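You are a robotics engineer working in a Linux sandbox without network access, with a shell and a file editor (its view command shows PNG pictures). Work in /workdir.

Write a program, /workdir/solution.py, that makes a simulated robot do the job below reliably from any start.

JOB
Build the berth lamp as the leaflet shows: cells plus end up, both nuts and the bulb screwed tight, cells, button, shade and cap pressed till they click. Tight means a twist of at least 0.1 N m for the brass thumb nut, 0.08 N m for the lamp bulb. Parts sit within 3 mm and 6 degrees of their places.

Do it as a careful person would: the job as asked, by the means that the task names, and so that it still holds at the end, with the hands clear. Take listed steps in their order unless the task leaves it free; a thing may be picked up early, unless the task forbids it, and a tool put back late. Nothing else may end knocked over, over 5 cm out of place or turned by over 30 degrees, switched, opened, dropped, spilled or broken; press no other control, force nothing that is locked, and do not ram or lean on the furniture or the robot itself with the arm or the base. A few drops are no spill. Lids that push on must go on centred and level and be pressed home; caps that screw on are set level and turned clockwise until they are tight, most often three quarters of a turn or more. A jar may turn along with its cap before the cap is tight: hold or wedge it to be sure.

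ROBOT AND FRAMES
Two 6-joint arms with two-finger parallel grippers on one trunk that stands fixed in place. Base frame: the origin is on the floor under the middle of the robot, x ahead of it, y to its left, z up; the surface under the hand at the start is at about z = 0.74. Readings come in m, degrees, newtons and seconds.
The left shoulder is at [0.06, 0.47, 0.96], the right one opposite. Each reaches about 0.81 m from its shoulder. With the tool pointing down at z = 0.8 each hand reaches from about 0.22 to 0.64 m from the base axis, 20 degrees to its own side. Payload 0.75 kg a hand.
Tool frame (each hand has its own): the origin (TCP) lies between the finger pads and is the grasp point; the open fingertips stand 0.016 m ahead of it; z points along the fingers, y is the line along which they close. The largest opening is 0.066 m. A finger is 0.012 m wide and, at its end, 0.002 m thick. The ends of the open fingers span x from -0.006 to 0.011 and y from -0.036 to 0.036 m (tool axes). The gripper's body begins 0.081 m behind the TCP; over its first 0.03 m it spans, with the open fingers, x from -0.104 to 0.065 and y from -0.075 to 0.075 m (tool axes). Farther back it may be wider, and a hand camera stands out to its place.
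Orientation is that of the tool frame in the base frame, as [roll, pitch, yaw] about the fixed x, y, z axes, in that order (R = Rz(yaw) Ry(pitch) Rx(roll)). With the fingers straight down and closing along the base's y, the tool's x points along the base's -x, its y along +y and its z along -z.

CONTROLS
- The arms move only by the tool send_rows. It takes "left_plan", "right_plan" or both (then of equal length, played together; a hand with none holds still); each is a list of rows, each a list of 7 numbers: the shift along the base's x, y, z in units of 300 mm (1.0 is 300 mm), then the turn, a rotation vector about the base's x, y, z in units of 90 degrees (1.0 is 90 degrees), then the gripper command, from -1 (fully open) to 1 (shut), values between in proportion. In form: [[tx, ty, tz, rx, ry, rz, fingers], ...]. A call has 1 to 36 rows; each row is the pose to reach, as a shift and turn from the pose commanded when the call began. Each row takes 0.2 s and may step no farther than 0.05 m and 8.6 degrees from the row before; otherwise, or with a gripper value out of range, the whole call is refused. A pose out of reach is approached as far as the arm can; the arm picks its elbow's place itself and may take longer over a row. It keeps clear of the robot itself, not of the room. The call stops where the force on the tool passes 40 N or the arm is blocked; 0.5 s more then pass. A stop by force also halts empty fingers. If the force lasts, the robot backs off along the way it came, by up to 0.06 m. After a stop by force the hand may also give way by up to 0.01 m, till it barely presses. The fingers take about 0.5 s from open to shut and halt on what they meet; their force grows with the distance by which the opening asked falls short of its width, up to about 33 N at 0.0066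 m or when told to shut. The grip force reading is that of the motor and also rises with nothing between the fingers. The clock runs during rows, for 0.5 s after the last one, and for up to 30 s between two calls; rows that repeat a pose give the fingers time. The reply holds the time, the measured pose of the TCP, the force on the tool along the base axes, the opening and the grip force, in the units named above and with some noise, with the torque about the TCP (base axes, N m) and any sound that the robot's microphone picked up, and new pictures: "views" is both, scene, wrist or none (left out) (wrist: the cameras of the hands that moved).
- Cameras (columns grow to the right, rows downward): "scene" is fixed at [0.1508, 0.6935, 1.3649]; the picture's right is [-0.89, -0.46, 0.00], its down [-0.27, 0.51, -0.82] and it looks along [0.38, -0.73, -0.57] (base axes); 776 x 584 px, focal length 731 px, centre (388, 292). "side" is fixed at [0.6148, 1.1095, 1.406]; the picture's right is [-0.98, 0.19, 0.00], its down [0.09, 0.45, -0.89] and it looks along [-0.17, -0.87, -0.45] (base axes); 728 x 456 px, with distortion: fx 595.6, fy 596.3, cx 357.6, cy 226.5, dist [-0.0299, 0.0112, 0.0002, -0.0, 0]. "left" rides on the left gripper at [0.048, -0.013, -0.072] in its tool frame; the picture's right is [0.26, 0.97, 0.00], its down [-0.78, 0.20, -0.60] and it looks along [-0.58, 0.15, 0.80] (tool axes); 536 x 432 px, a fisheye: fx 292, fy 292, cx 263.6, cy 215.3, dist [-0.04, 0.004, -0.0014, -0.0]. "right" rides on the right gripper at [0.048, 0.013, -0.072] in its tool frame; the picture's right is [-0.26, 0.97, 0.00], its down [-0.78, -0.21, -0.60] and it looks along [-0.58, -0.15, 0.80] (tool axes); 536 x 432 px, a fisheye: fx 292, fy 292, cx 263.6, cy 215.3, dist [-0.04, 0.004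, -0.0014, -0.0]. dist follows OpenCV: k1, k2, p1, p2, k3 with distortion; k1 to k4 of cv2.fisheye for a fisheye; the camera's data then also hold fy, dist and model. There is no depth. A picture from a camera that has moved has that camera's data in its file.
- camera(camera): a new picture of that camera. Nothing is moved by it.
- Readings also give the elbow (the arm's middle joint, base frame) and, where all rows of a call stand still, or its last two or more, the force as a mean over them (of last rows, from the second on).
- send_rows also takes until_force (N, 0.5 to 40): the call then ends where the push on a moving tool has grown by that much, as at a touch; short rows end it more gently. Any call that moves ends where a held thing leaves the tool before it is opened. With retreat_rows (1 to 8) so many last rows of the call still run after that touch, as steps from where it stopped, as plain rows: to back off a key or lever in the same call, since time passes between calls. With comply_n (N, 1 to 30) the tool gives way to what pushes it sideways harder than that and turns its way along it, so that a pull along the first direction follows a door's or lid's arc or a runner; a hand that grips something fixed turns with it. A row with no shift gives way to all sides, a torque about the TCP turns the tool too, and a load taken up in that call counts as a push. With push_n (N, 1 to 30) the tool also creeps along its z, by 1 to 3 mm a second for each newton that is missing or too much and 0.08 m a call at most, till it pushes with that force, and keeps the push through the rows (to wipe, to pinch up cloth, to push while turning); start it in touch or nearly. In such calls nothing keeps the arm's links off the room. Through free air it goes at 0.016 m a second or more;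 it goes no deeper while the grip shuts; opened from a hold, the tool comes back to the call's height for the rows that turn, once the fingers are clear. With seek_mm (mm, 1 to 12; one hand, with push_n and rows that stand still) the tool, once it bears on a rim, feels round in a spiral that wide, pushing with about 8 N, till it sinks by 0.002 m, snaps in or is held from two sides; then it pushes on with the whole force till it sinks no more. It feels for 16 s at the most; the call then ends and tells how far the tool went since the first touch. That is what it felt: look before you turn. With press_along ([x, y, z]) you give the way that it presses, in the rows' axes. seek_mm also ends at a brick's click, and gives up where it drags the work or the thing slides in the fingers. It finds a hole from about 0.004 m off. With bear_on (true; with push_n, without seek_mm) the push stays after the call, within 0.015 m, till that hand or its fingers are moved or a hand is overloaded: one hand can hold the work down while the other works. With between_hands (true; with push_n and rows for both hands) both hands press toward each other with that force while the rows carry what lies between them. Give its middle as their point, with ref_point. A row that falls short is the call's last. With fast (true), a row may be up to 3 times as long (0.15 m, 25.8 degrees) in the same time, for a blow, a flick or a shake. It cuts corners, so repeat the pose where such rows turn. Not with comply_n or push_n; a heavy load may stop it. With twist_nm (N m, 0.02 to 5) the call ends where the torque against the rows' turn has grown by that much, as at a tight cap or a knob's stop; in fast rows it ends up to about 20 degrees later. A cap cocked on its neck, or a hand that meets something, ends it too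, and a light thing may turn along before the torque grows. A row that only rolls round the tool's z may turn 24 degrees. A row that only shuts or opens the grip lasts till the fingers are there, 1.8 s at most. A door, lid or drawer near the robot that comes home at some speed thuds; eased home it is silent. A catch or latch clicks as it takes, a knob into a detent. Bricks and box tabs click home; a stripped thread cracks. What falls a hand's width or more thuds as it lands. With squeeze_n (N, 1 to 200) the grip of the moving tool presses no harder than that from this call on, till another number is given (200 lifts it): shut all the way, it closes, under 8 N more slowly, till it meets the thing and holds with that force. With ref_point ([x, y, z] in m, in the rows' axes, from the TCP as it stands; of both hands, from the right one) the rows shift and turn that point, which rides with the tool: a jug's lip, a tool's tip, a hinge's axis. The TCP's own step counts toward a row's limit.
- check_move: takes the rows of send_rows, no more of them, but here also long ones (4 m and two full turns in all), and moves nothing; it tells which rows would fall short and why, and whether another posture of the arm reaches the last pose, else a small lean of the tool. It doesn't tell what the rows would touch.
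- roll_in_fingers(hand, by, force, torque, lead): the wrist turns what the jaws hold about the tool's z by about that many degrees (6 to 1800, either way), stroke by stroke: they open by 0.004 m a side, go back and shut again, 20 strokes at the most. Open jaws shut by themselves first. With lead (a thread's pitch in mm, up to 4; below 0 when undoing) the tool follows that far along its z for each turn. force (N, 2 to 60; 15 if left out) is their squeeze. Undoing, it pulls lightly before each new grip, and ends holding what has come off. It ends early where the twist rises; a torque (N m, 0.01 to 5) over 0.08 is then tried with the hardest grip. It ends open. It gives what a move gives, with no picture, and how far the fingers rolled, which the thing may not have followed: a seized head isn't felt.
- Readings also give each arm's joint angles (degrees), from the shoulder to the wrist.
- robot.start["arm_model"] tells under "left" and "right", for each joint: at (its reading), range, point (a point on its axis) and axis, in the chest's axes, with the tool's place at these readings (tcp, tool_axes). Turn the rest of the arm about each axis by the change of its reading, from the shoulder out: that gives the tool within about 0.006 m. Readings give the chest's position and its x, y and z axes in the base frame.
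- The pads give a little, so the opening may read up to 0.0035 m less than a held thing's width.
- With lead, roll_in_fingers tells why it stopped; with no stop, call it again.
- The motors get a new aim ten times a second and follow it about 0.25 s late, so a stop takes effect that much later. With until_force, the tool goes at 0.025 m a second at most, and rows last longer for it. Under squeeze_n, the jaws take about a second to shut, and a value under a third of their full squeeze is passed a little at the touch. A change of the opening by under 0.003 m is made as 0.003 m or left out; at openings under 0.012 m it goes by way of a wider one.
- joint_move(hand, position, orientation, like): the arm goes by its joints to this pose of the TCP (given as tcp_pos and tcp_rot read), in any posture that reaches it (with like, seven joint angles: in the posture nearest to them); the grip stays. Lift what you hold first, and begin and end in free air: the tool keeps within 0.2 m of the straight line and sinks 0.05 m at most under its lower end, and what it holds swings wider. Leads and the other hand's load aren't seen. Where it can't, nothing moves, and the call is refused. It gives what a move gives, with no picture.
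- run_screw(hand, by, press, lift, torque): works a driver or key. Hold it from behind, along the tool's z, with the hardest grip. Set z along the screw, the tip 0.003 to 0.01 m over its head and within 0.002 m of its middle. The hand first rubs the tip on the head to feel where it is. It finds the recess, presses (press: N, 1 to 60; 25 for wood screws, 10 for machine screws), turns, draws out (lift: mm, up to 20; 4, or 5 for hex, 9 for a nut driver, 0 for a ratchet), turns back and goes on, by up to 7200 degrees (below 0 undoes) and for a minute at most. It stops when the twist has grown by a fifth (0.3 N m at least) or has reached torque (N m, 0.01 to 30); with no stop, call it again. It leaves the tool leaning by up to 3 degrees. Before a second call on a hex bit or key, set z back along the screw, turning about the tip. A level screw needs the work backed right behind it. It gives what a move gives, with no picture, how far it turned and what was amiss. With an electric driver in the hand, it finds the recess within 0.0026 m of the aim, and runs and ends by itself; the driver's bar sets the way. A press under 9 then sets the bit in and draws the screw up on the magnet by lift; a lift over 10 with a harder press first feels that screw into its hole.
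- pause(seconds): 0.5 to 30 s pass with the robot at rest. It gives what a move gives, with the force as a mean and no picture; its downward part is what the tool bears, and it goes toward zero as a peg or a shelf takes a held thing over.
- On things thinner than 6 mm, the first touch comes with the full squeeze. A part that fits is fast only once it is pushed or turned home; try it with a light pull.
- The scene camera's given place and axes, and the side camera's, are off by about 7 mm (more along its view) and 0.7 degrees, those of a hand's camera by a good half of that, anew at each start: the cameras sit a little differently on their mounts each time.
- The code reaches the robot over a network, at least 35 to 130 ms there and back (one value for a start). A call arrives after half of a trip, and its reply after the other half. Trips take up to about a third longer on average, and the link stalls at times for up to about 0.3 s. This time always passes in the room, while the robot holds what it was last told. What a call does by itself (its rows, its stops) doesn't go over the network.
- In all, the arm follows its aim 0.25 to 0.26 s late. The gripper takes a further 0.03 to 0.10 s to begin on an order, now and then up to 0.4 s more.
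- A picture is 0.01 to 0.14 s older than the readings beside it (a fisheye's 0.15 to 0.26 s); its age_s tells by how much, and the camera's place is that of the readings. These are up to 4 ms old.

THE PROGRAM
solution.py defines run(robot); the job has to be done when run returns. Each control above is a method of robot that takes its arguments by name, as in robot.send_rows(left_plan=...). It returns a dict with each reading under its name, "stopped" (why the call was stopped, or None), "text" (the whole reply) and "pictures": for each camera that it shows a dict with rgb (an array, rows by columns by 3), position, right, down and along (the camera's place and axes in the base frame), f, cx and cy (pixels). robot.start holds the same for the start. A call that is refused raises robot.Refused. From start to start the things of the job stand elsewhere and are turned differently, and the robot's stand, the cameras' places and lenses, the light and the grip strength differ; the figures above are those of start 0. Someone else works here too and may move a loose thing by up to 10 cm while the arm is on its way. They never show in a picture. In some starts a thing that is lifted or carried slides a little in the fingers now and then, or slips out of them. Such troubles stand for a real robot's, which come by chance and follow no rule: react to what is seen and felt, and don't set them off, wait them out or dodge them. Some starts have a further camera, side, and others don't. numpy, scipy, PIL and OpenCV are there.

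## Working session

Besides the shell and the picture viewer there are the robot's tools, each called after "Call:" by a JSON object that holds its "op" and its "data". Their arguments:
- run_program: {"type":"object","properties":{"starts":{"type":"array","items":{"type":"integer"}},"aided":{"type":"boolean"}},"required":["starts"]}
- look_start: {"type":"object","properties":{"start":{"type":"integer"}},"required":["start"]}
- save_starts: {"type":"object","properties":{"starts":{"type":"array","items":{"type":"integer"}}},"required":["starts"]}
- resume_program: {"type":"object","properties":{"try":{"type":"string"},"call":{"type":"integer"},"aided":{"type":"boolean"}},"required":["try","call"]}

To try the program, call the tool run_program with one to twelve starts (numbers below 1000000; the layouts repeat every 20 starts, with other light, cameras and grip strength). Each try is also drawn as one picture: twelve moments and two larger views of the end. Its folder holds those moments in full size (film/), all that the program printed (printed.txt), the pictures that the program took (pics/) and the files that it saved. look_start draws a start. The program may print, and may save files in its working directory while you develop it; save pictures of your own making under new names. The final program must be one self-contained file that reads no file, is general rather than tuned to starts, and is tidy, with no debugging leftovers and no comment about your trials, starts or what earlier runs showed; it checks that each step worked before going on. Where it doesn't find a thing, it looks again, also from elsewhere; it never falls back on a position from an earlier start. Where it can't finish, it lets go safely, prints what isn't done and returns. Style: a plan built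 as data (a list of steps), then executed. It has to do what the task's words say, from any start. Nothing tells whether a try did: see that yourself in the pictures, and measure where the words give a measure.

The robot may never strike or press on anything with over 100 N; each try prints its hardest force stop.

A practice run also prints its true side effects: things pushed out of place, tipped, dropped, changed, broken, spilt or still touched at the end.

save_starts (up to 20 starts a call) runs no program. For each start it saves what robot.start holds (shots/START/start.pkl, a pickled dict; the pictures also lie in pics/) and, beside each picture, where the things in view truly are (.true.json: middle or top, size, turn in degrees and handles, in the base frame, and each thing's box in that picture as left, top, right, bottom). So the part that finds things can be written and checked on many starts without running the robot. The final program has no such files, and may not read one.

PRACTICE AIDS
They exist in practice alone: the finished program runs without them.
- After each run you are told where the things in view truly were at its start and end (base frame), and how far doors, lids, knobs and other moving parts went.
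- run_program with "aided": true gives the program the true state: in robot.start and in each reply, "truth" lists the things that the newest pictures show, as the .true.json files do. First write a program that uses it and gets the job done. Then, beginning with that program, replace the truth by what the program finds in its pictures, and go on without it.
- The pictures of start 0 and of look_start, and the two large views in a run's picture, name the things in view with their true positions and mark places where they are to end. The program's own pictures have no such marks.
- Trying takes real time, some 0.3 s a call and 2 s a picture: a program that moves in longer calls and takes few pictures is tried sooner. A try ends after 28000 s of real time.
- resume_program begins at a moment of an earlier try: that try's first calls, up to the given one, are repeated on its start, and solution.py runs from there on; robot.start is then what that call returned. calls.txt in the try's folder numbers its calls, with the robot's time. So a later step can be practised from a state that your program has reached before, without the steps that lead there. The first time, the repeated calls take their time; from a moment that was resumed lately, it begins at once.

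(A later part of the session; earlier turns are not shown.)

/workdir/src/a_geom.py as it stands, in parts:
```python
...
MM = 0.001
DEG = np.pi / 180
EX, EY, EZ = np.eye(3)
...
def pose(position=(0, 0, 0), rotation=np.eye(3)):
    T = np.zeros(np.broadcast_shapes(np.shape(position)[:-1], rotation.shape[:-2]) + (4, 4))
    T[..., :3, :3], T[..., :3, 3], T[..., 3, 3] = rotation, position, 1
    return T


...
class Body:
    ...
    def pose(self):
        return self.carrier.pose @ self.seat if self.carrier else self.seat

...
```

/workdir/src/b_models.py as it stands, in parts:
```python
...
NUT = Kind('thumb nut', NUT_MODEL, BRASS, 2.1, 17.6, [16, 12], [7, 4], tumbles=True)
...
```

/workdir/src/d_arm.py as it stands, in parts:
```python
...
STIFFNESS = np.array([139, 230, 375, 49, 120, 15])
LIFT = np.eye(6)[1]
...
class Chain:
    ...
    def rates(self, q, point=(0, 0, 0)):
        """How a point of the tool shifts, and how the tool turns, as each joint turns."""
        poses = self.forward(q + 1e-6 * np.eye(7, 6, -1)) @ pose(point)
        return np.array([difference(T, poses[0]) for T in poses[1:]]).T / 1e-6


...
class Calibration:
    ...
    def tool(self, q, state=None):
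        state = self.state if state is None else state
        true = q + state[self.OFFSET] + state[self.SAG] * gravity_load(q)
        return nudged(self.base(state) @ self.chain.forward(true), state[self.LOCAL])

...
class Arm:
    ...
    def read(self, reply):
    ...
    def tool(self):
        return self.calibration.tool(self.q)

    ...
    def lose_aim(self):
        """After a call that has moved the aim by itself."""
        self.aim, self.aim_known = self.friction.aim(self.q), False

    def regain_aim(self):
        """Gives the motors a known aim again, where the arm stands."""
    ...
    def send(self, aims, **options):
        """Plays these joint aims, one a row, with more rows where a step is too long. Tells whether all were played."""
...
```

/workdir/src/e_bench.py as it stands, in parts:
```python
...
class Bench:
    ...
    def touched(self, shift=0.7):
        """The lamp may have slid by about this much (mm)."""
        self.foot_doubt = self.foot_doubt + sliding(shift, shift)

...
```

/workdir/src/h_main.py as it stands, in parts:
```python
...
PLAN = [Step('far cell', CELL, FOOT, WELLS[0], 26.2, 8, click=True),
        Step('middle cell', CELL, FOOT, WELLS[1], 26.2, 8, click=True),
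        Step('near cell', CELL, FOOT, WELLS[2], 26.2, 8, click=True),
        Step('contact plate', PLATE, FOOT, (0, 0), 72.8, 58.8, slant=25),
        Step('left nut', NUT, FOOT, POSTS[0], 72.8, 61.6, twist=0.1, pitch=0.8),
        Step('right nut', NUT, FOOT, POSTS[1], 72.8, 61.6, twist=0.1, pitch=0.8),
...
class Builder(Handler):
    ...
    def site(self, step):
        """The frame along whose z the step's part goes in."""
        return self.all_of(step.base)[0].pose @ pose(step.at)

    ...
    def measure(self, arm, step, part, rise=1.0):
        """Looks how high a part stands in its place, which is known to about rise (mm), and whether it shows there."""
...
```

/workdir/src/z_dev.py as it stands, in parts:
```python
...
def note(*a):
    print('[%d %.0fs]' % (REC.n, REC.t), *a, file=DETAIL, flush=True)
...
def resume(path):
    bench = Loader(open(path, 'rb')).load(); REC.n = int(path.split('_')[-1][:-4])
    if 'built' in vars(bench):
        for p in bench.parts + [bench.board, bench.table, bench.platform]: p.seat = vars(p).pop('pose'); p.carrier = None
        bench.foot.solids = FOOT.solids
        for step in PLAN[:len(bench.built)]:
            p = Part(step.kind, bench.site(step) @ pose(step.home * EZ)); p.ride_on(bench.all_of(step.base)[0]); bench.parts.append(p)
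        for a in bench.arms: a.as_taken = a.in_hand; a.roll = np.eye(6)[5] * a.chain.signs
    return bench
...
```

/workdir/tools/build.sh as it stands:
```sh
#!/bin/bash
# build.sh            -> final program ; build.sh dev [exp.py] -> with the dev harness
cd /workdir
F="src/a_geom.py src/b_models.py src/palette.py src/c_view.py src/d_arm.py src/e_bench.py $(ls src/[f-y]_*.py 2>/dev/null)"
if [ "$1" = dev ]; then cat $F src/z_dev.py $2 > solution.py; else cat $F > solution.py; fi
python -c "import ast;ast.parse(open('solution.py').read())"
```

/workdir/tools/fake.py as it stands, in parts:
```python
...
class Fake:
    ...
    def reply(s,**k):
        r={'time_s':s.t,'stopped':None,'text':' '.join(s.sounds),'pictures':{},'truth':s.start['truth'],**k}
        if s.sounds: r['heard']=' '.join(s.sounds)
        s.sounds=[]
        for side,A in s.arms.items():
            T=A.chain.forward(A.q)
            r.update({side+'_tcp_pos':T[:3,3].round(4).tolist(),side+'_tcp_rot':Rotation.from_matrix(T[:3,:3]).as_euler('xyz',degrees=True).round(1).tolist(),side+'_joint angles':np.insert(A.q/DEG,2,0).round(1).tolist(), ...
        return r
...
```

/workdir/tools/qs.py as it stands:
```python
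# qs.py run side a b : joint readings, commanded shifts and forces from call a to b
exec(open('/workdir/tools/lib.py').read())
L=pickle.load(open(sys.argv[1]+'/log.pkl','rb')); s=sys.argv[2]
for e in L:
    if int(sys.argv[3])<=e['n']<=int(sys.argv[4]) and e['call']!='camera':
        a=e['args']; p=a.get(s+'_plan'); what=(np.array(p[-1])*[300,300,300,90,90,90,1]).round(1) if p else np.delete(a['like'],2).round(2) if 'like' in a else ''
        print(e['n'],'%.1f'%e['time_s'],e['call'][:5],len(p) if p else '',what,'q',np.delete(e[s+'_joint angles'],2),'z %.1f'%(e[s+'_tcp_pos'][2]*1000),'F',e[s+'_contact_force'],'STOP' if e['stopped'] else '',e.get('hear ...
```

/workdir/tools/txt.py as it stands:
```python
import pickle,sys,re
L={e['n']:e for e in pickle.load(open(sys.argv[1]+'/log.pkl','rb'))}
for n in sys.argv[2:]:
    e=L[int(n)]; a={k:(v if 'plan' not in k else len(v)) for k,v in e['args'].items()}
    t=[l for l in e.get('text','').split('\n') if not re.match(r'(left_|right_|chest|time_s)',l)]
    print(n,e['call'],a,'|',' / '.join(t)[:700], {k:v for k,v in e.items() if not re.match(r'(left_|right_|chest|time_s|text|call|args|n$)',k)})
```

```bash
cd /workdir; cut -c1-200 runs/016_start2/detail.txt | grep -v "look left\|look right\|   aim True" | head -120
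```

```text
[420 665s]    load share 0.87 [79.] moved [-0.24  0.09 -0.35 -0.01  0.24 -0.02] from taken [-0.24  0.09 -0.35 -0.01  0.24 -0.02]
[422 667s]    load share 0.82 [73.] moved [-0.09  0.04 -0.04 -0.02 -0.11 -0.01] from taken [-0.34  0.13 -0.39 -0.03  0.13 -0.03]
[424 668s]    load share 0.86 [77.] moved [-0.05  0.   -0.02  0.02 -0.06 -0.  ] from taken [-0.39  0.13 -0.42 -0.01  0.07 -0.03]
[428 674s]    sinking [-0.41 -0.61 72.17]
[430 676s]    load share 0.88 [81.] moved [ 0.03 -0.06  0.02  0.07  0.12  0.01] from taken [-0.36  0.08 -0.39  0.06  0.19 -0.02]
[430 676s]    sunk left nut [ 0.05 -1.37 72.16] in tool axes [ 3.07 -1.02] [(1, 38, 85, 1, 166)]
[432 678s]    load share 0.86 [77.] moved [-0.02  0.02 -0.01 -0.05 -0.07 -0.  ] from taken [-0.37  0.09 -0.4   0.01  0.12 -0.02]
[434 679s]    load share 0.88 [78.] moved [-0.01  0.   -0.   -0.01  0.01 -0.  ] from taken [-0.38  0.09 -0.4  -0.    0.13 -0.02]
[435 681s]    sinking [ 0.27 -0.27 71.97]
[437 683s]    load share 0.87 [82.] moved [-0.04  0.02 -0.03  0.02 -0.14 -0.01] from taken [-0.42  0.11 -0.43  0.02 -0.01 -0.03]
[437 683s]    sunk left nut [ 0.44 -1.06 71.69] in tool axes [ 1.84 -1.27] [(1, 37, 85, 1, 166)]
[439 684s]    load share 0.87 [78.] moved [-0.   -0.04  0.03 -0.    0.02  0.01] from taken [-0.42  0.07 -0.39  0.02  0.01 -0.02]
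[451 701s]    aim False tries 12 [ 0.23 -0.83  0.   -0.39  0.15  0.02]
[452 701s]    load share 0.86 [81.] moved [ 0.06  0.01  0.02  0.04  0.02 -0.01] from taken [-0.36  0.09 -0.37  0.06  0.02 -0.02]
[464 718s]    aim False tries 12 [-0.14 -0.98  0.   -0.46  0.26  0.12]
[465 719s]    sinking [ 0.03 -1.71 72.35]
[467 721s]    load share 0.83 [77.] moved [-0.1   0.01 -0.05 -0.03 -0.06 -0.  ] from taken [-0.47  0.09 -0.42  0.03 -0.03 -0.02]
[467 721s]    sunk left nut [ 0.35 -2.14 71.8 ] in tool axes [ 3.4  -1.44] [(1, 37, 85, 0, 166)]
[469 722s]    load share 0.81 [74.] moved [ 0.03  0.01 -0.    0.02  0.04 -0.  ] from taken [-0.43  0.1  -0.43  0.05  0.01 -0.03]
[481 739s]    aim False tries 12 [ 0.   -0.52  0.    0.08 -0.34 -0.03]
[482 739s]    load share 0.82 [75.] moved [ 0.02 -0.02  0.01 -0.   -0.    0.  ] from taken [-0.41  0.08 -0.41  0.05  0.01 -0.02]
[494 755s]    aim False tries 12 [-0.15 -0.7   0.    0.12 -0.25 -0.01]
[495 757s]    sinking [ 0.15  0.17 71.63]
[497 758s]    load share 0.88 [83.] moved [ 0.01  0.    0.01  0.03  0.02 -0.  ] from taken [-0.4   0.09 -0.41  0.08  0.03 -0.02]
[497 758s]    sunk left nut [ 0.65 -0.84 71.48] in tool axes [ 1.82 -1.26] [(2, 38, 85, 1, 166)]
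[499 760s]    load share 0.86 [77.] moved [-0.02 -0.03 -0.01 -0.01 -0.01  0.01] from taken [-0.42  0.06 -0.41  0.07  0.01 -0.01]
[500 760s]    load share 0.86 [77.] moved [-0.02  0.03 -0.   -0.    0.   -0.01] from taken [-0.43  0.09 -0.41  0.07  0.02 -0.02]
[501 762s]    sinking [-0.95  0.27 71.14]
[502 764s]    sinking [-0.78  0.72 67.38]
[503 766s]    sinking [ 0.54  0.39 65.4 ]
[505 767s]    load share 0.88 [83.] moved [-0.08  0.   -0.07  0.06  0.15 -0.  ] from taken [-0.51  0.09 -0.48  0.13  0.16 -0.02]
[505 767s]    sunk left nut [-0.48  1.05 65.36] in tool axes [-0.03  0.56] [(-1, 40, 79, 0, 168)]
[505 767s] CHECKPOINT inserted left nut
[508 781s]    twist False at 0.060 turned 292.3 of 293 moved [-1.42  0.37 -0.9 ] tq 0.0 gap 16.8 
[511 786s]    measured 66.2 share 0.93 axis in tool [ 0.91 -0.19  9.32] [(1, 41, 78, 0, -124)] [(301, 16, -2, 0)]
[518 797s]    twist True at 0.060 turned 39.8 of 320 moved [-0.08 -0.06 -0.12] tq -0.02 gap 16.5 
[522 801s]    measured 66.0 share 0.92 axis in tool [ 0.34  0.02 16.07] [(1, 41, 78, 0, -164)] [(301, 16, -2, 0)]
[526 806s] CHECKPOINT seated
[528 817s]    twist False at 0.125 turned 44.7 of 45 moved [-2.64 -0.66 -0.32] tq -0.02 gap 16.5 
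[531 821s]    measured 66.2 share 0.94 axis in tool [-3.09 -1.47 14.74] [(1, 41, 78, 0, 152)] [(301, 16, -2, 0)]
[538 837s]    twist False at 0.060 turned 319.1 of 319 moved [ 0.04  0.07 -0.85] tq -0.01 gap 16.5 
[541 842s]    measured 65.6 share 0.94 axis in tool [ 0.96 -0.35 15.34] [(1, 41, 77, 0, -169)] [(301, 16, -2, 0)]
[545 856s]    twist False at 0.060 turned 319.4 of 320 moved [-0.38  0.05 -0.91] tq 0.01 gap 16.8 
[548 861s]    measured 64.9 share 0.94 axis in tool [ 1.17 -0.93 15.04] [(1, 41, 77, 0, -127)] [(301, 16, -2, 0)]
[555 878s]    twist False at 0.060 turned 319.4 of 320 moved [-0.03  0.19 -0.71] tq 0.0 gap 16.5 
[558 884s]    measured 64.3 share 0.89 axis in tool [ 0.72 -0.03 17.29] [(0, 40, 76, 0, -86)] [(302, 17, -2, 0)]
[562 896s]    twist False at 0.060 turned 319.8 of 320 moved [ 0.05 -0.05 -0.9 ] tq 0.02 gap 16.8 
[565 901s]    measured 63.5 share 0.94 axis in tool [ 0.34 -0.31 17.65] [(0, 40, 75, 0, -46)] [(302, 17, -2, 0)]
[569 917s]    twist False at 0.060 turned 319.5 of 320 moved [ 0.22  0.03 -0.87] tq -0.02 gap 16.8 
[572 922s]    measured 62.8 share 0.97 axis in tool [ 0.17  0.13 18.1 ] [(0, 40, 75, 0, -4)] [(302, 17, -2, 0)]
[578 942s] Traceback (most recent call last):
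  File "solution.py", line 2131, in run
    (globals().get('experiment') or _run)(REC)
    ~~~~~~~~~~~~~~~~~~~~~~~~~~~~~~~~~~~~~^^^^^
  File "solution.py", line 2155, in experiment
    b.put_on(next(a for a in b.arms if a.held), PLAN[4])
    ~~~~~~~~^^^^^^^^^^^^^^^^^^^^^^^^^^^^^^^^^^^^^^^^^^^^
  File "solution.py", line 1998, in put_on
    self.screw(arm, step, part)
    ~~~~~~~~~~^^^^^^^^^^^^^^^^^
  File "solution.py", line 1977, in screw
    if self.stroke(arm, step, part, STROKE - arm.q @ arm.roll, step.pitch, 1.5, 0.06):
       ~~~~~~~~~~~^^^^^^^^^^^^^^^^^^^^^^^^^^^^^^^^^^^^^^^^^^^^^^^^^^^^^^^^^^^^^^^^^^^
  File "solution.py", line 1962, in stroke
    stopped = arm.twist(*how)
  File "solution.py", line 2149, in twist
    q, p = s.q, s.tool[:3, 3]; r = _twist(s, angle, pitch, push, torque, *a)
                                   ~~~~~~^^^^^^^^^^^^^^^^^^^^^^^^^^^^^^^^^^^
  File "solution.py", line 1022, in twist
    raise Failed(f'the {self.side} hand was stopped while screwing')
<run_path>.Failed: the left hand was stopped while screwing

[578 942s] cpu 4.471954504999999
```

```bash
cd /workdir; export OPENBLAS_NUM_THREADS=1; python tools/qs.py runs/016_start2 left 569 578; python tools/txt.py runs/016_start2 578; tail -4 runs/016_start2/calls.txt | cut -c1-200
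cat > exp/e13.py <<'EOF'

def experiment(robot):
    b = resume('/workdir/runs/016_start2/state_526.pkl'); REC.n = 576
    arm = b.arms[0]; step = PLAN[4]; part = [p for p in b.parts if p.kind is NUT and p.carrier][0]
    part.pose = b.site(step) @ pose(0.0628 * EZ)
    arm.read(robot.start); arm.lose_aim(); arm.regain_aim(); b.touched(2)
    b.measure(arm, step, part)
    rate = arm.chain.rates(arm.q)[2, 1]
    aim = arm.friction.aim(arm.q, LIFT) - LIFT * rate * 1.5 / STIFFNESS[1]
    for k in range(1, 30):
        if not arm.send([aim + arm.roll * (11 * k - 5) * DEG] + [aim + arm.roll * 11 * k * DEG] * 3): note(arm.reply['stopped']); break
        note('step', k * 11, 'q6 %.2f' % (arm.q @ arm.roll / DEG), 'lag %.2f' % ((arm.aim - arm.q) @ arm.roll / DEG), 'tq', arm.reply[arm.side + '_torque'], 'F', arm.reply[arm.side + '_contact_force'], 'gap %.1f' % (arm.gap / MM), arm.tool[:3, 3] / MM, arm.reply.get('heard'))
        b.touched(1); b.measure(arm, step, part)
        if arm.gap < 0.01: break
EOF
tools/build.sh dev exp/e13.py
```

```text
569 916.8 send_ 2 [ 1.6 -2.2 10.2 -0.9 -0.6  0.3  1. ] q [  58.1   34.5   82.5    0.8   62.1 -159.7] z 837.1 F [-0.4, -1.3, 0.3]  
570 918.0 send_ 2 [0.  0.  0.  0.  0.  0.  0.2] q [  58.1   34.5   82.5    0.8   62.1 -159.7] z 837.2 F [0.3, -0.4, -0.9]  
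571 922.2 send_ 18 [  0.    0.    0.    0.5  -1.9 -40.3   0.2] q [ 58.1  34.5  82.4   0.8  62.1 159.7] z 837.7 F [-2.1, 2.8, -0.9]  
573 923.9 send_ 4 [-0.1  0.6  0.8 -0.1 -0.2 -0.3  0.2] q [ 58.1  34.4  83.    0.7  61.6 159.7] z 836.3 F [-1.3, 2.8, -1.7]  
574 925.3 send_ 4 [ 0.7 -0.9  0.4 -0.4 -0.3 -0.   0.2] q [ 58.1  34.4  82.9   0.6  61.4 159.7] z 836.9 F [0.6, -1.8, -1.8]  
575 926.7 send_ 4 [-0.4  1.  -4.   0.5  0.3 -0.   0.2] q [ 58.1  34.5  83.    0.7  61.4 159.7] z 835.8 F [0.2, -3.3, 0.3]  
576 927.6 send_ 1 [0. 0. 0. 0. 0. 0. 1.] q [ 58.1  34.5  83.    0.8  61.4 159.7] z 835.8 F [1.2, -2.2, 0.5]  
577 939.4 send_ 36 [-1.5  1.5 -9.2 -0.3  3.9 87.   1. ] q [  57.6   34.7   82.7    0.3   61.2 -112.5] z 834.9 F [3.2, 0.0, 4.0]  
578 942.0 send_ 8 [ -0.    0.   -0.1   0.2  -1.5 -46.8   1. ] q [  58.    34.7   82.7    0.8   61.  -159.5] z 835.3 F [2.7, -3.0, 1.1] STOP 
578 send_rows {'left_plan': 8, 'views': 'none', 'twist_nm': 0.06} | left joints allow a turn about the tool's z of: [10.0, -330.0] / stopped in row 7 (left hand): the held thing left the tool; the commanded pose is now the measured one {'stopped': 'stopped in row 7 (left hand): the held thing left the tool; the commanded pose is now the measured one', "left joints allow a turn about the tool's z of": [10.0, -330.0], 'stopped in row 7 (left hand)': 'the held thing left the tool; the commanded pose is now the measured one'}
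575 926.7 s send_rows
576 927.6 s send_rows
577 939.4 s send_rows
578 942.0 s send_rows
```

Call:
{"op": "resume_program", "data": {"try": "016_start2", "call": 576, "aided": true}}

```text
start 2: the program ran to its end; ended at 928 s after 0 calls; force stops 0; side effects: lamp nut0 is still touched; picture: runs/017_start2/film.png
truly, at the start (base frame, m): contact plate middle [0.593, 0.19, 0.76], turned -78.0 degrees; green cell middle [0.48, 0.397, 0.747], turned -57.0 degrees; green cell middle [0.41, 0.185, 0.747], turned 3.0 degrees; green cell middle [0.396, 0.139, 0.747], turned -52.0 degrees; brass thumb nut middle [0.474, 0.296, 0.761], turned -70.0 degrees; brass thumb nut middle [0.571, 0.314, 0.761], turned -29.0 degrees; lamp bulb middle [0.545, -0.315, 0.752], turned -8.0 degrees; dimmer button middle [0.39, -0.205, 0.748], turned -180.0 degrees; lamp shade middle [0.598, -0.12, 0.815], turned -90.0 degrees; shade cap middle [0.434, -0.113, 0.762], turned 62.0 degrees; lamp foot middle [0.533, 0.03, 0.789], turned -90.0 degrees; lamp parts board middle [0.553, 0.03, 0.753], turned -90.0 degrees
truly, at the end (base frame, m): contact plate middle [0.317, 0.016, 0.808], turned -92.0 degrees; green cell middle [0.291, 0.017, 0.773], turned 162.0 degrees; green cell middle [0.317, 0.016, 0.773], turned 114.0 degrees; green cell middle [0.343, 0.015, 0.773], turned 86.0 degrees; brass thumb nut middle [0.318, 0.056, 0.815], turned -4.0 degrees; brass thumb nut middle [0.571, 0.314, 0.761], turned -29.0 degrees; lamp bulb middle [0.545, -0.315, 0.752], turned -8.0 degrees; dimmer button middle [0.39, -0.205, 0.748], turned -180.0 degrees; lamp shade middle [0.598, -0.12, 0.815], turned -90.0 degrees; shade cap middle [0.434, -0.113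, 0.762], turned 62.0 degrees; lamp foot middle [0.302, 0.017, 0.777], turned -92.0 degrees; lamp parts board middle [0.553, 0.03, 0.753], turned -90.0 degrees
Traceback (most recent call last):
  File "solution.py", line 2131, in run
    (globals().get('experiment') or _run)(REC)
    ~~~~~~~~~~~~~~~~~~~~~~~~~~~~~~~~~~~~~^^^^^
  File "solution.py", line 2154, in experiment
    b = resume('/workdir/runs/016_start2/state_526.pkl'); REC.n = 576
  File "solution.py", line 2083, in resume
    for p in bench.parts + [bench.board, bench.table, bench.platform]: p.seat = vars(p).pop('pose'); p.carrier = None
                                                                                ~~~~~~~~~~~^^^^^^^^
KeyError: 'pose'
```

```bash
cd /workdir; cut -c1-200 runs/017_start2/detail.txt | grep -v "look left\|look right\|   aim True" | sed 's/^\[[0-9 s]*\] *//' | paste - - | sed 's/\t/ | /; s/axis in tool//; s/None//' | head -120
```

```text
Traceback (most recent call last): |   File "solution.py", line 2131, in run
  File "solution.py", line 2154, in experiment |     b = resume('/workdir/runs/016_start2/state_526.pkl'); REC.n = 576
  File "solution.py", line 2083, in resume |     for p in bench.parts + [bench.board, bench.table, bench.platform]: p.seat = vars(p).pop('pose'); p.carrier = 
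                                                                                ~~~~~~~~~~~^^^^^^^^ | KeyError: 'pose'
```

```bash
cd /workdir; sed -i "s/    if 'built' in vars(bench):/    if 'pose' in vars(bench.board):/" src/z_dev.py; tools/build.sh dev exp/e13.py
```

```text
(no output)
```

Call:
{"op": "resume_program", "data": {"try": "016_start2", "call": 576, "aided": true}}

```text
start 2: the program ran to its end; ended at 973 s after 60 calls; force stops 0; side effects: lamp nut0 is still touched; picture: runs/018_start2/film.png
truly, at the start (base frame, m): contact plate middle [0.593, 0.19, 0.76], turned -78.0 degrees; green cell middle [0.48, 0.397, 0.747], turned -57.0 degrees; green cell middle [0.41, 0.185, 0.747], turned 3.0 degrees; green cell middle [0.396, 0.139, 0.747], turned -52.0 degrees; brass thumb nut middle [0.474, 0.296, 0.761], turned -70.0 degrees; brass thumb nut middle [0.571, 0.314, 0.761], turned -29.0 degrees; lamp bulb middle [0.545, -0.315, 0.752], turned -8.0 degrees; dimmer button middle [0.39, -0.205, 0.748], turned -180.0 degrees; lamp shade middle [0.598, -0.12, 0.815], turned -90.0 degrees; shade cap middle [0.434, -0.113, 0.762], turned 62.0 degrees; lamp foot middle [0.533, 0.03, 0.789], turned -90.0 degrees; lamp parts board middle [0.553, 0.03, 0.753], turned -90.0 degrees
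truly, at the end (base frame, m): contact plate middle [0.295, 0.021, 0.808], turned -109.0 degrees; green cell middle [0.271, 0.03, 0.773], turned 146.0 degrees; green cell middle [0.295, 0.022, 0.774], turned 98.0 degrees; green cell middle [0.32, 0.013, 0.773], turned 69.0 degrees; brass thumb nut middle [0.308, 0.06, 0.814], turned 137.0 degrees; brass thumb nut middle [0.571, 0.314, 0.761], turned -29.0 degrees; lamp bulb middle [0.545, -0.315, 0.752], turned -8.0 degrees; dimmer button middle [0.39, -0.205, 0.748], turned -180.0 degrees; lamp shade middle [0.598, -0.12, 0.815], turned -90.0 degrees; shade cap middle [0.434, -0.113, 0.762], turned 62.0 degrees; lamp foot middle [0.281, 0.026, 0.777], turned -109.0 degrees; lamp parts board middle [0.553, 0.03, 0.753], turned -90.0 degrees
```

```bash
cd /workdir; cut -c1-200 runs/018_start2/detail.txt | grep -v "look left\|look right\|   aim True" | sed 's/^\[[0-9 s]*\] *//' | paste - - | sed 's/\t/ | /; s/axis in tool//; s/None//; s/share//; s/measured//' | head -120
```

```text
 63.0  0.78  [ 0.84 -0.17 15.88] [(0, 40, 75, 0, -4)] [(302, 17, -2, 0)] | step 11 q6 -148.72 lag 0.02 tq [0.08, -0.16, -0.01] F [-2.0, 3.0, 3.7] gap 16.5 [331.61  52.69 834.03] 
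 63.0  0.77  [ 0.92 -0.31 15.79] [(0, 40, 75, 0, -15)] [(302, 17, -2, 0)] | step 22 q6 -138.32 lag 0.63 tq [0.17, 0.27, 0.07] F [0.7, -0.7, 6.2] gap 16.5 [331.64  52.68 834.08] 
 62.9  0.76  [ 0.91 -0.29 15.83] [(0, 40, 75, 0, -25)] [(302, 17, -2, 0)] | step 33 q6 -127.22 lag 0.53 tq [0.18, 0.22, 0.02] F [-0.1, 0.3, 7.3] gap 16.5 [331.68  52.71 833.91] 
 62.9  0.91  [ 0.82 -0.27 15.72] [(0, 40, 74, 0, -37)] [(302, 17, -2, 0)] | step 44 q6 -116.42 lag 0.73 tq [0.08, 0.22, 0.1] F [0.1, 0.1, 7.5] gap 16.5 [331.71  52.65 833.92] 
 62.7  0.91  [ 0.79 -0.26 15.79] [(0, 40, 74, 0, -47)] [(302, 17, -2, 0)] | step 55 q6 -104.92 lag 0.23 tq [0.11, -0.09, 0.03] F [-1.1, 2.1, 5.2] gap 16.5 [331.66  52.57 833.87] 
 62.5  0.85  [ 0.71 -0.31 15.95] [(0, 40, 74, 0, -59)] [(302, 17, -2, 0)] | step 66 q6 -94.12 lag 0.43 tq [0.15, 0.25, 0.04] F [1.3, -0.2, 6.7] gap 16.5 [331.57  52.64 833.82] 
 62.4  0.87  [ 0.74 -0.33 16.  ] [(0, 40, 74, 0, -69)] [(302, 17, -2, 0)] | step 77 q6 -83.32 lag 0.63 tq [0.11, 0.2, 0.06] F [-0.1, -0.5, 6.4] gap 16.5 [331.63  52.64 833.68] 
 61.9  0.80  [ 0.49 -0.36 16.39] [(0, 40, 74, 0, -80)] [(302, 17, -2, 0)] | step 88 q6 -71.74 lag 0.05 tq [0.21, -0.1, -0.01] F [2.2, -1.7, 7.2] gap 16.5 [331.77  52.71 833.72] 
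 61.7  0.80  [ 0.22 -0.27 16.75] [(0, 40, 74, 0, -92)] [(302, 17, -2, 0)] | step 99 q6 -60.81 lag 0.12 tq [0.27, 0.0, 0.07] F [1.3, -2.5, 7.8] gap 16.5 [331.77  52.73 833.81] 
 61.2  0.74  [ 0.04 -0.14 17.12] [(0, 40, 74, 0, -103)] [(302, 17, -2, 0)] | step 110 q6 -50.22 lag 0.52 tq [0.05, 0.15, 0.05] F [0.3, 0.9, 5.4] gap 16.5 [331.68  52.56 833.68] 
 61.1  0.85  [ 0.08 -0.1  17.17] [(0, 40, 74, 0, -113)] [(302, 17, -2, 0)] | step 121 q6 -39.21 lag 0.52 tq [0.16, 0.23, 0.08] F [0.3, -0.8, 6.6] gap 16.5 [331.67  52.55 833.67] 
 61.1  0.87  [ 0.1   0.03 17.18] [(0, 40, 74, 0, -124)] [(302, 17, -2, 0)] | step 132 q6 -28.21 lag 0.52 tq [0.19, 0.19, 0.05] F [0.5, 0.2, 6.2] gap 16.5 [331.71  52.43 833.66] 
 61.0  0.84  [-0.05  0.08 17.36] [(0, 40, 74, 0, -135)] [(302, 17, -2, 0)] | step 143 q6 -16.92 lag 0.22 tq [-0.03, -0.15, 0.02] F [-2.1, 3.1, 5.0] gap 16.5 [331.64  52.38 833.6 ] 
 60.9  0.78  [-0.18  0.17 17.5 ] [(0, 40, 74, 0, -147)] [(302, 17, -2, 0)] | step 154 q6 -6.22 lag 0.52 tq [0.05, 0.16, 0.09] F [0.3, 0.4, 5.4] gap 16.5 [331.61  52.31 833.72] 
 60.8  0.86  [-0.16  0.29 17.64] [(0, 40, 74, 0, -157)] [(302, 17, -2, 0)] | step 165 q6 4.79 lag 0.52 tq [0.01, 0.01, 0.0] F [-0.7, 1.3, 4.6] gap 16.5 [331.54  52.34 833.76] 
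 60.7  0.83  [-0.12  0.26 17.78] [(0, 40, 74, 0, -169)] [(302, 17, -2, 0)] | step 176 q6 16.07 lag 0.24 tq [0.12, -0.01, 0.01] F [1.0, -1.6, 5.0] gap 16.5 [331.7   52.58 833.75] 
 60.8  0.74  [-0.06  0.23 17.54] [(0, 40, 74, 0, -180)] [(302, 17, -2, 0)] | step 187 q6 26.49 lag 0.82 tq [0.01, 0.02, 0.06] F [-1.0, 2.0, 5.2] gap 16.5 [331.57  52.42 833.65] 
 60.9  0.80  [-0.    0.15 17.29] [(0, 40, 74, 0, 170)] [(302, 17, -2, 0)] | step 198 q6 36.88 lag 1.42 tq [0.16, 0.17, 0.21] F [0.3, 0.2, 6.2] gap 16.5 [331.62  52.47 833.57] 
 61.1  0.90  [ 0.21  0.06 16.84] [(0, 40, 74, 0, 161)] [(302, 17, -2, 0)] | step 209 q6 47.59 lag 1.72 tq [0.05, 0.11, 0.26] F [0.8, -0.4, 5.4] gap 16.5 [331.64  52.33 833.23] 
 61.1  0.90  [ 0.28 -0.01 16.61] [(0, 40, 74, 0, 156)] [(302, 17, -2, 0)] | step 220 q6 59.48 lag 0.82 tq [0.03, 0.14, 0.21] F [0.3, 0.6, 4.7] gap 16.8 [331.61  52.45 833.11] 
 61.2  0.82  [ 0.15  0.05 16.47] [(0, 40, 74, 0, 155)] [(302, 17, -2, 0)] | step 231 q6 70.27 lag 1.04 tq [-0.04, 0.04, 0.15] F [0.7, 0.3, 5.4] gap 16.5 [331.72  52.64 832.99] 
 61.3  0.82  [-0.08  0.05 16.37] [(0, 40, 74, 0, 155)] [(302, 17, -2, 0)] | step 242 q6 81.38 lag 0.93 tq [-0.17, -0.2, 0.26] F [-1.5, 4.7, 3.1] gap 16.5 [332.65  53.61 833.17] 
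 61.4  0.90  [-1.5   0.06 16.3 ] [(0, 40, 74, 0, 155)] [(302, 17, -2, 0)] | step 253 q6 92.50 lag 0.81 tq [0.05, 0.01, 0.12] F [-0.3, 2.6, 2.0] gap 16.3 [334.52  54.24 833.17] 
 61.4  0.82  [-3.15 -0.13 16.34] [(0, 40, 74, 0, 154)] [(302, 17, -2, 0)] | step 264 q6 103.60 lag 0.71 tq [0.11, 0.03, 0.11] F [1.0, 1.8, 2.5] gap 16.0 [335.37  54.46 833.31] 
 61.5  0.76  [-4.61 -0.02 16.27] [(0, 40, 74, 0, 154)] [(301, 17, -3, 0)] | step 275 q6 114.58 lag 0.72 tq [0.06, 0.0, 0.09] F [2.9, 0.3, 2.6] gap 14.7 [336.47  54.49 833.18] 
 61.7  0.87  [-6.1  -0.06 15.89] [(1, 40, 74, 0, 154)] [(300, 18, -2, 0)] | step 286 q6 125.39 lag 0.92 tq [0.19, 0.01, 0.15] F [4.1, -1.5, 2.7] gap 12.7 [337.87  54.06 833.26] 
 61.8  0.86  [-8.29  0.16 15.71] [(0, 41, 74, 0, 155)] [(300, 18, -2, 0)] | step 297 q6 136.61 lag 0.70 tq [-0.12, -0.12, 0.14] F [1.5, 0.7, 2.5] gap 12.0 [334.94  52.07 833.2 ] 
 61.9  0.25  [-8.97  0.32 15.73] [(0, 40, 74, 1, 149)] [(292, 20, -7, 0)] | step 308 q6 148.00 lag 0.31 tq [-0.06, -0.31, 0.0] F [-3.2, 1.5, 0.8] gap 12.0 [330.53  50.83 833.07] 
 61.7  0.83  [-9.31 -0.12 15.89] [(0, 40, 74, 0, 137)] [(281, 26, -19, 0)] | step 319 q6 158.69 lag 0.61 tq [-0.2, -0.12, 0.11] F [0.0, -3.5, 1.8] gap 8.3 [330.79  48.75 833.4 ] 
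 61.7  0.00  [-10.55  -0.16  15.99] [(0, 40, 74, 0, 137)] [(281, 27, -19, 0)] | cpu 4.60743627
```

```bash
cd /workdir; ls; wc -l src/*; cat tools/build.sh; cat src/h_main.py
```

```text
exp
old
out
pics
runs
shots
solution.py
src
start0
tools
   349 src/a_geom.py
   104 src/b_models.py
   279 src/c_view.py
   333 src/d_arm.py
   330 src/e_bench.py
   193 src/f_plan.py
   208 src/g_skills.py
   192 src/h_main.py
    20 src/palette.py
   143 src/z_dev.py
  2151 total
#!/bin/bash
# build.sh            -> final program ; build.sh dev [exp.py] -> with the dev harness
cd /workdir
F="src/a_geom.py src/b_models.py src/palette.py src/c_view.py src/d_arm.py src/e_bench.py $(ls src/[f-y]_*.py 2>/dev/null)"
if [ "$1" = dev ]; then cat $F src/z_dev.py $2 > solution.py; else cat $F > solution.py; fi
python -c "import ast;ast.parse(open('solution.py').read())"


# ---------------------------------------------------------------- building the lamp

class Step:
    """A part's place on its base, with the heights of its lower end where it enters and where it is home (mm)."""

    def __init__(self, name, kind, base, at, mouth, home, click=False, twist=0, pitch=0, slant=0):
        self.name, self.kind, self.base, self.at = name, kind, base, np.array([*at, 0]) * MM
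        self.mouth, self.home, self.pitch = mouth * MM, home * MM, pitch * MM
        self.click, self.twist, self.slant = click, twist, slant


PLAN = [Step('far cell', CELL, FOOT, WELLS[0], 26.2, 8, click=True),
        Step('middle cell', CELL, FOOT, WELLS[1], 26.2, 8, click=True),
        Step('near cell', CELL, FOOT, WELLS[2], 26.2, 8, click=True),
        Step('contact plate', PLATE, FOOT, (0, 0), 72.8, 58.8, slant=25),
        Step('left nut', NUT, FOOT, POSTS[0], 72.8, 61.6, twist=0.1, pitch=0.8),
        Step('right nut', NUT, FOOT, POSTS[1], 72.8, 61.6, twist=0.1, pitch=0.8),
        Step('bulb', BULB, PLATE, (0, 0), 16.9, 5.5, twist=0.08, pitch=2.8),
        Step('button', BUTTON, FOOT, PIN, 28, 17.5, click=True),
        Step('shade', SHADE, FOOT, (0, 0), 23.2, 18, click=True, slant=20),
        Step('cap', CAP, SHADE, (0, 0), 126, 111, click=True, slant=20)]

STROKE = 160 * DEG
PECKS = np.array([(0, 0), (0, 0), (1, 0), (-1, 0), (0, 1), (0, -1), (1.5, 1), (-1.5, -1), (-1.5, 1), (1.5, -1)]) * 0.6 * MM


class Builder(Handler):
    """Puts the parts on the lamp."""

    def site(self, step):
        """The frame along whose z the step's part goes in."""
        return self.all_of(step.base)[0].pose @ pose(step.at)

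    def height(self, step, part):
        return apply(inverse(self.site(step)), part.place)[2]

    def seats(self, step):
        T = self.site(step) @ pose(step.home * EZ)
        return spun(T) if step.kind.is_round else T @ pose(rotation=about(2, np.array([0, np.pi])))

    def take(self, step):
        """Takes a part with a grip that suits its step, after standing it up or bringing it nearer if need be."""
        for _ in range(5):
            part = self.find(step.kind)
            if part.tilt < 0.5:
                cost, grip, take, arm = self.best_move(part, grips_of(step.kind, step.slant), self.seats(step))
                note('take', step.name, arm.side, 'cost %.1f' % cost, 'lean %.0f' % (lean_of(take) / DEG))
                if cost < 10:
                    self.pick(arm, part, grip, take)
                    return arm
            self.stage(part)
        raise Failed(f'the {step.kind.name} could not be taken upright')

    def insert(self, arm, step):
        """Brings the part in hand over its place and lets it sink in as far as it goes under a light push."""
        part = arm.held
        seat = inverse(self.site(step)) @ self.plan_put(arm, self.seats(step), wound=bool(step.twist))[1]
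        tool_at = lambda z: self.site(step) @ shifted(seat, (z - step.home) * EZ) @ inverse(arm.in_hand)
        self.travel(arm, tool_at(0.128 if step.kind is SHADE else step.mouth + 0.015))
        self.check_load(arm)
        arm.go(tool_at(step.mouth + 4 * MM), 0.004)
        for peck in PECKS:
            for _ in range(2):
                self.check_load(arm)
                arm.take_aim(tool_at(step.mouth) @ pose([*peck, 0]), arm.in_hand[:3, 3], 0.35, 1.0, 4 * MM)
            arm.follow([arm.lowered(arm.in_hand[:3, 3], self.site(step)[2, 3] + step.mouth - 2 * MM)], free=False)
            for _ in range(10):
                before = self.height(step, part)
                note('   sinking', apply(inverse(self.site(step)), part.place) / MM)
                arm.go(tool_at(before - 5 * MM), 0.002, free=False)
                if self.height(step, part) > before - 1.2 * MM:
                    break
            self.touched()
            self.check_load(arm)
            note('   sunk', step.name, apply(inverse(self.site(step)), part.place) / MM, 'in tool axes', (part.place - self.site(step)[:3, 3]) @ arm.tool[:3, :2] / MM, truth_of(step.kind.name[-3:]))
            if self.height(step, part) < step.mouth - 3 * MM:
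                return
            arm.go(tool_at(step.mouth + 4 * MM), 0.003, free=False)
        raise Failed(f'the {step.name} did not go in')

    def bear_down(self, arm, point, forces):
        """Pushes harder and harder till it clicks, and tells whether it did."""
        for force in forces:
            if 'snap' not in ''.join(arm.heard):
                arm.push(-force * EZ, point)
                show(arm, 'push %d' % force)
        arm.relax()
        self.touched()
        return 'snap' in ''.join(arm.heard)

    def press(self, arm, step):
        """Presses the part home, with the shut fingers on its top if it takes more than the grip can give."""
        part = arm.held
        clicked = self.bear_down(arm, arm.in_hand[:3, 3], (7, 11, 15) + (20, 25, 30) * (step.kind is SHADE))
        self.let_go(arm, step)
        self.withdraw(arm, arm.gap)
        if not clicked and step.kind is not SHADE:
            touch = hand_pose(apply(part.pose, step.kind.height * EZ), azimuth(-arm.tool[:3, 0])) @ pose(-TIP)
            arm.go(shifted(touch, 0.012 * EZ))
            arm.shut()
            arm.land(shifted(touch, -MM * EZ), TIP, 0.7, 2)
            clicked = self.bear_down(arm, TIP, (10, 15, 20, 25, 30))
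            arm.go(shifted(touch, 0.02 * EZ), free=False)
        if not clicked:
            raise Failed(f'the {step.name} did not click')

    def let_go(self, arm, step):
        """Opens the fingers around the part, which from now on stands on its base."""
        part = arm.held
        spin = azimuth((inverse(self.site(step)) @ part.pose)[:3, 0])
        part.pose = self.site(step) @ pose(self.height(step, part) * EZ, about(2, spin))
        part.ride_on(self.all_of(step.base)[0])
        arm.open(arm.gap + 10 * MM)
        arm.regain_aim()
        self.touched()

    def measure(self, arm, step, part, rise=1.0):
        """Looks how high a part stands in its place, which is known to about rise (mm), and whether it shows there."""
        view, twin = self.look(arm), Part(part.kind, part.pose)
        fit = Fit([view], [twin], {twin: spread([0.25, 0.25, rise], 0.7)}, self.others(arm, part), 3.0)
        seen = fit.finely((6, 4, 3, 2), LENIENCE).share > 0.45
        if seen:
            part.pose = part.pose @ pose((self.height(step, twin) - self.height(step, part)) * EZ)
        note('   measured %.1f share %.2f' % (self.height(step, twin) / MM, fit.share), 'axis in tool', apply(inverse(arm.tool), apply(twin.pose, (part.kind.height - 0.009) * EZ)) / MM, truth_of(step.kind.name[-3:]), true_foot())
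        return seen

    def regrip(self, arm, step, part, angle, offset):
        """Takes a part on its thread anew, with the wrist at an angle and the part's axis by offset off the wrist's."""
        arm.unwind(angle)
        self.measure(arm, step, part)
        point = np.array([offset, 0, TIP[2]])
        level = apply(part.pose, (step.kind.heights[0] - 2 * MM) * EZ)
        T = hand_pose(level, azimuth(-arm.tool[:3, 0])) @ pose(-point)
        error = difference(arm.tool @ pose(point), T @ pose(point))
        if norm(error[:2]) > 0.7 * MM or abs(error[2]) > 2.5 * MM or norm(error[3:5]) > 1.5 * DEG:
            arm.land(shifted(T, -MM * EZ), point, 0.6, 1.2, 4 * MM)
        arm.shut()
        if not -4 * MM < arm.gap - step.kind.width < 2.5 * MM:
            raise Failed(f'the fingers missed the {step.name}')

    def stroke(self, arm, step, part, *how):
        """Turns the part and lets it go. Tells whether the torque stopped that."""
        before = arm.q @ arm.roll
        stopped = arm.twist(*how)
        if arm.held:
            self.let_go(arm, step)
        else:
            part.pose = part.pose @ pose(step.pitch * (before - arm.q @ arm.roll) / (2 * np.pi) * EZ)
            arm.open(step.kind.width + 10 * MM)
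            arm.regain_aim()
            self.touched(1.0)
        return stopped

    def screw(self, arm, step, part):
        """Runs the part down stroke by stroke, then tightens it in the middle of the fingertips."""
        for _ in range(14):
            if not arm.held:
                self.regrip(arm, step, part, -STROKE, 1.0 * MM)
            if self.stroke(arm, step, part, STROKE - arm.q @ arm.roll, step.pitch, 1.5, 0.06):
                self.regrip(arm, step, part, 0, TIP[0])
                checkpoint(self, 'seated')
                if self.stroke(arm, step, part, 45 * DEG, step.pitch, 4, 1.25 * step.twist, 1.5 * DEG):
                    self.withdraw(arm, arm.gap)
                    return
        raise Failed(f'the {step.name} did not get tight')

    def mount(self, step):
        arm = self.take(step)
        checkpoint(self, 'taken ' + step.name)
        self.put_on(arm, step)

    def put_on(self, arm, step):
        part = arm.held
        arm.heard.clear()
        self.insert(arm, step)
        checkpoint(self, 'inserted ' + step.name)
        if step.click:
            self.press(arm, step)
        elif step.twist:
            self.screw(arm, step, part)
        else:
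            self.let_go(arm, step)
            self.withdraw(arm, arm.gap)
        part.pose = self.site(step) @ pose(step.home * EZ) if step.kind.is_round else part.pose
        seen = self.measure(arm, step, part, 3)
        if step.kind in (PLATE, NUT):
            plate, view = self.all_of(PLATE)[0], self.look(arm)
            Fit([view], [plate], {plate: spread([0.7, 0.7, 0.3], [0.2, 0.2, 1])}, self.others(arm, plate), 3.0).finely((4, 3, 2), LENIENCE)
            note('   plate', plate.seat[:3, 3] / MM, azimuth(plate.seat[:3, 0]) / DEG)
        say(step.name, 'seen', seen, '%.1f' % (self.height(step, part) / MM), truth_of(step.kind.name[-3:])[-2:], true_foot())
```

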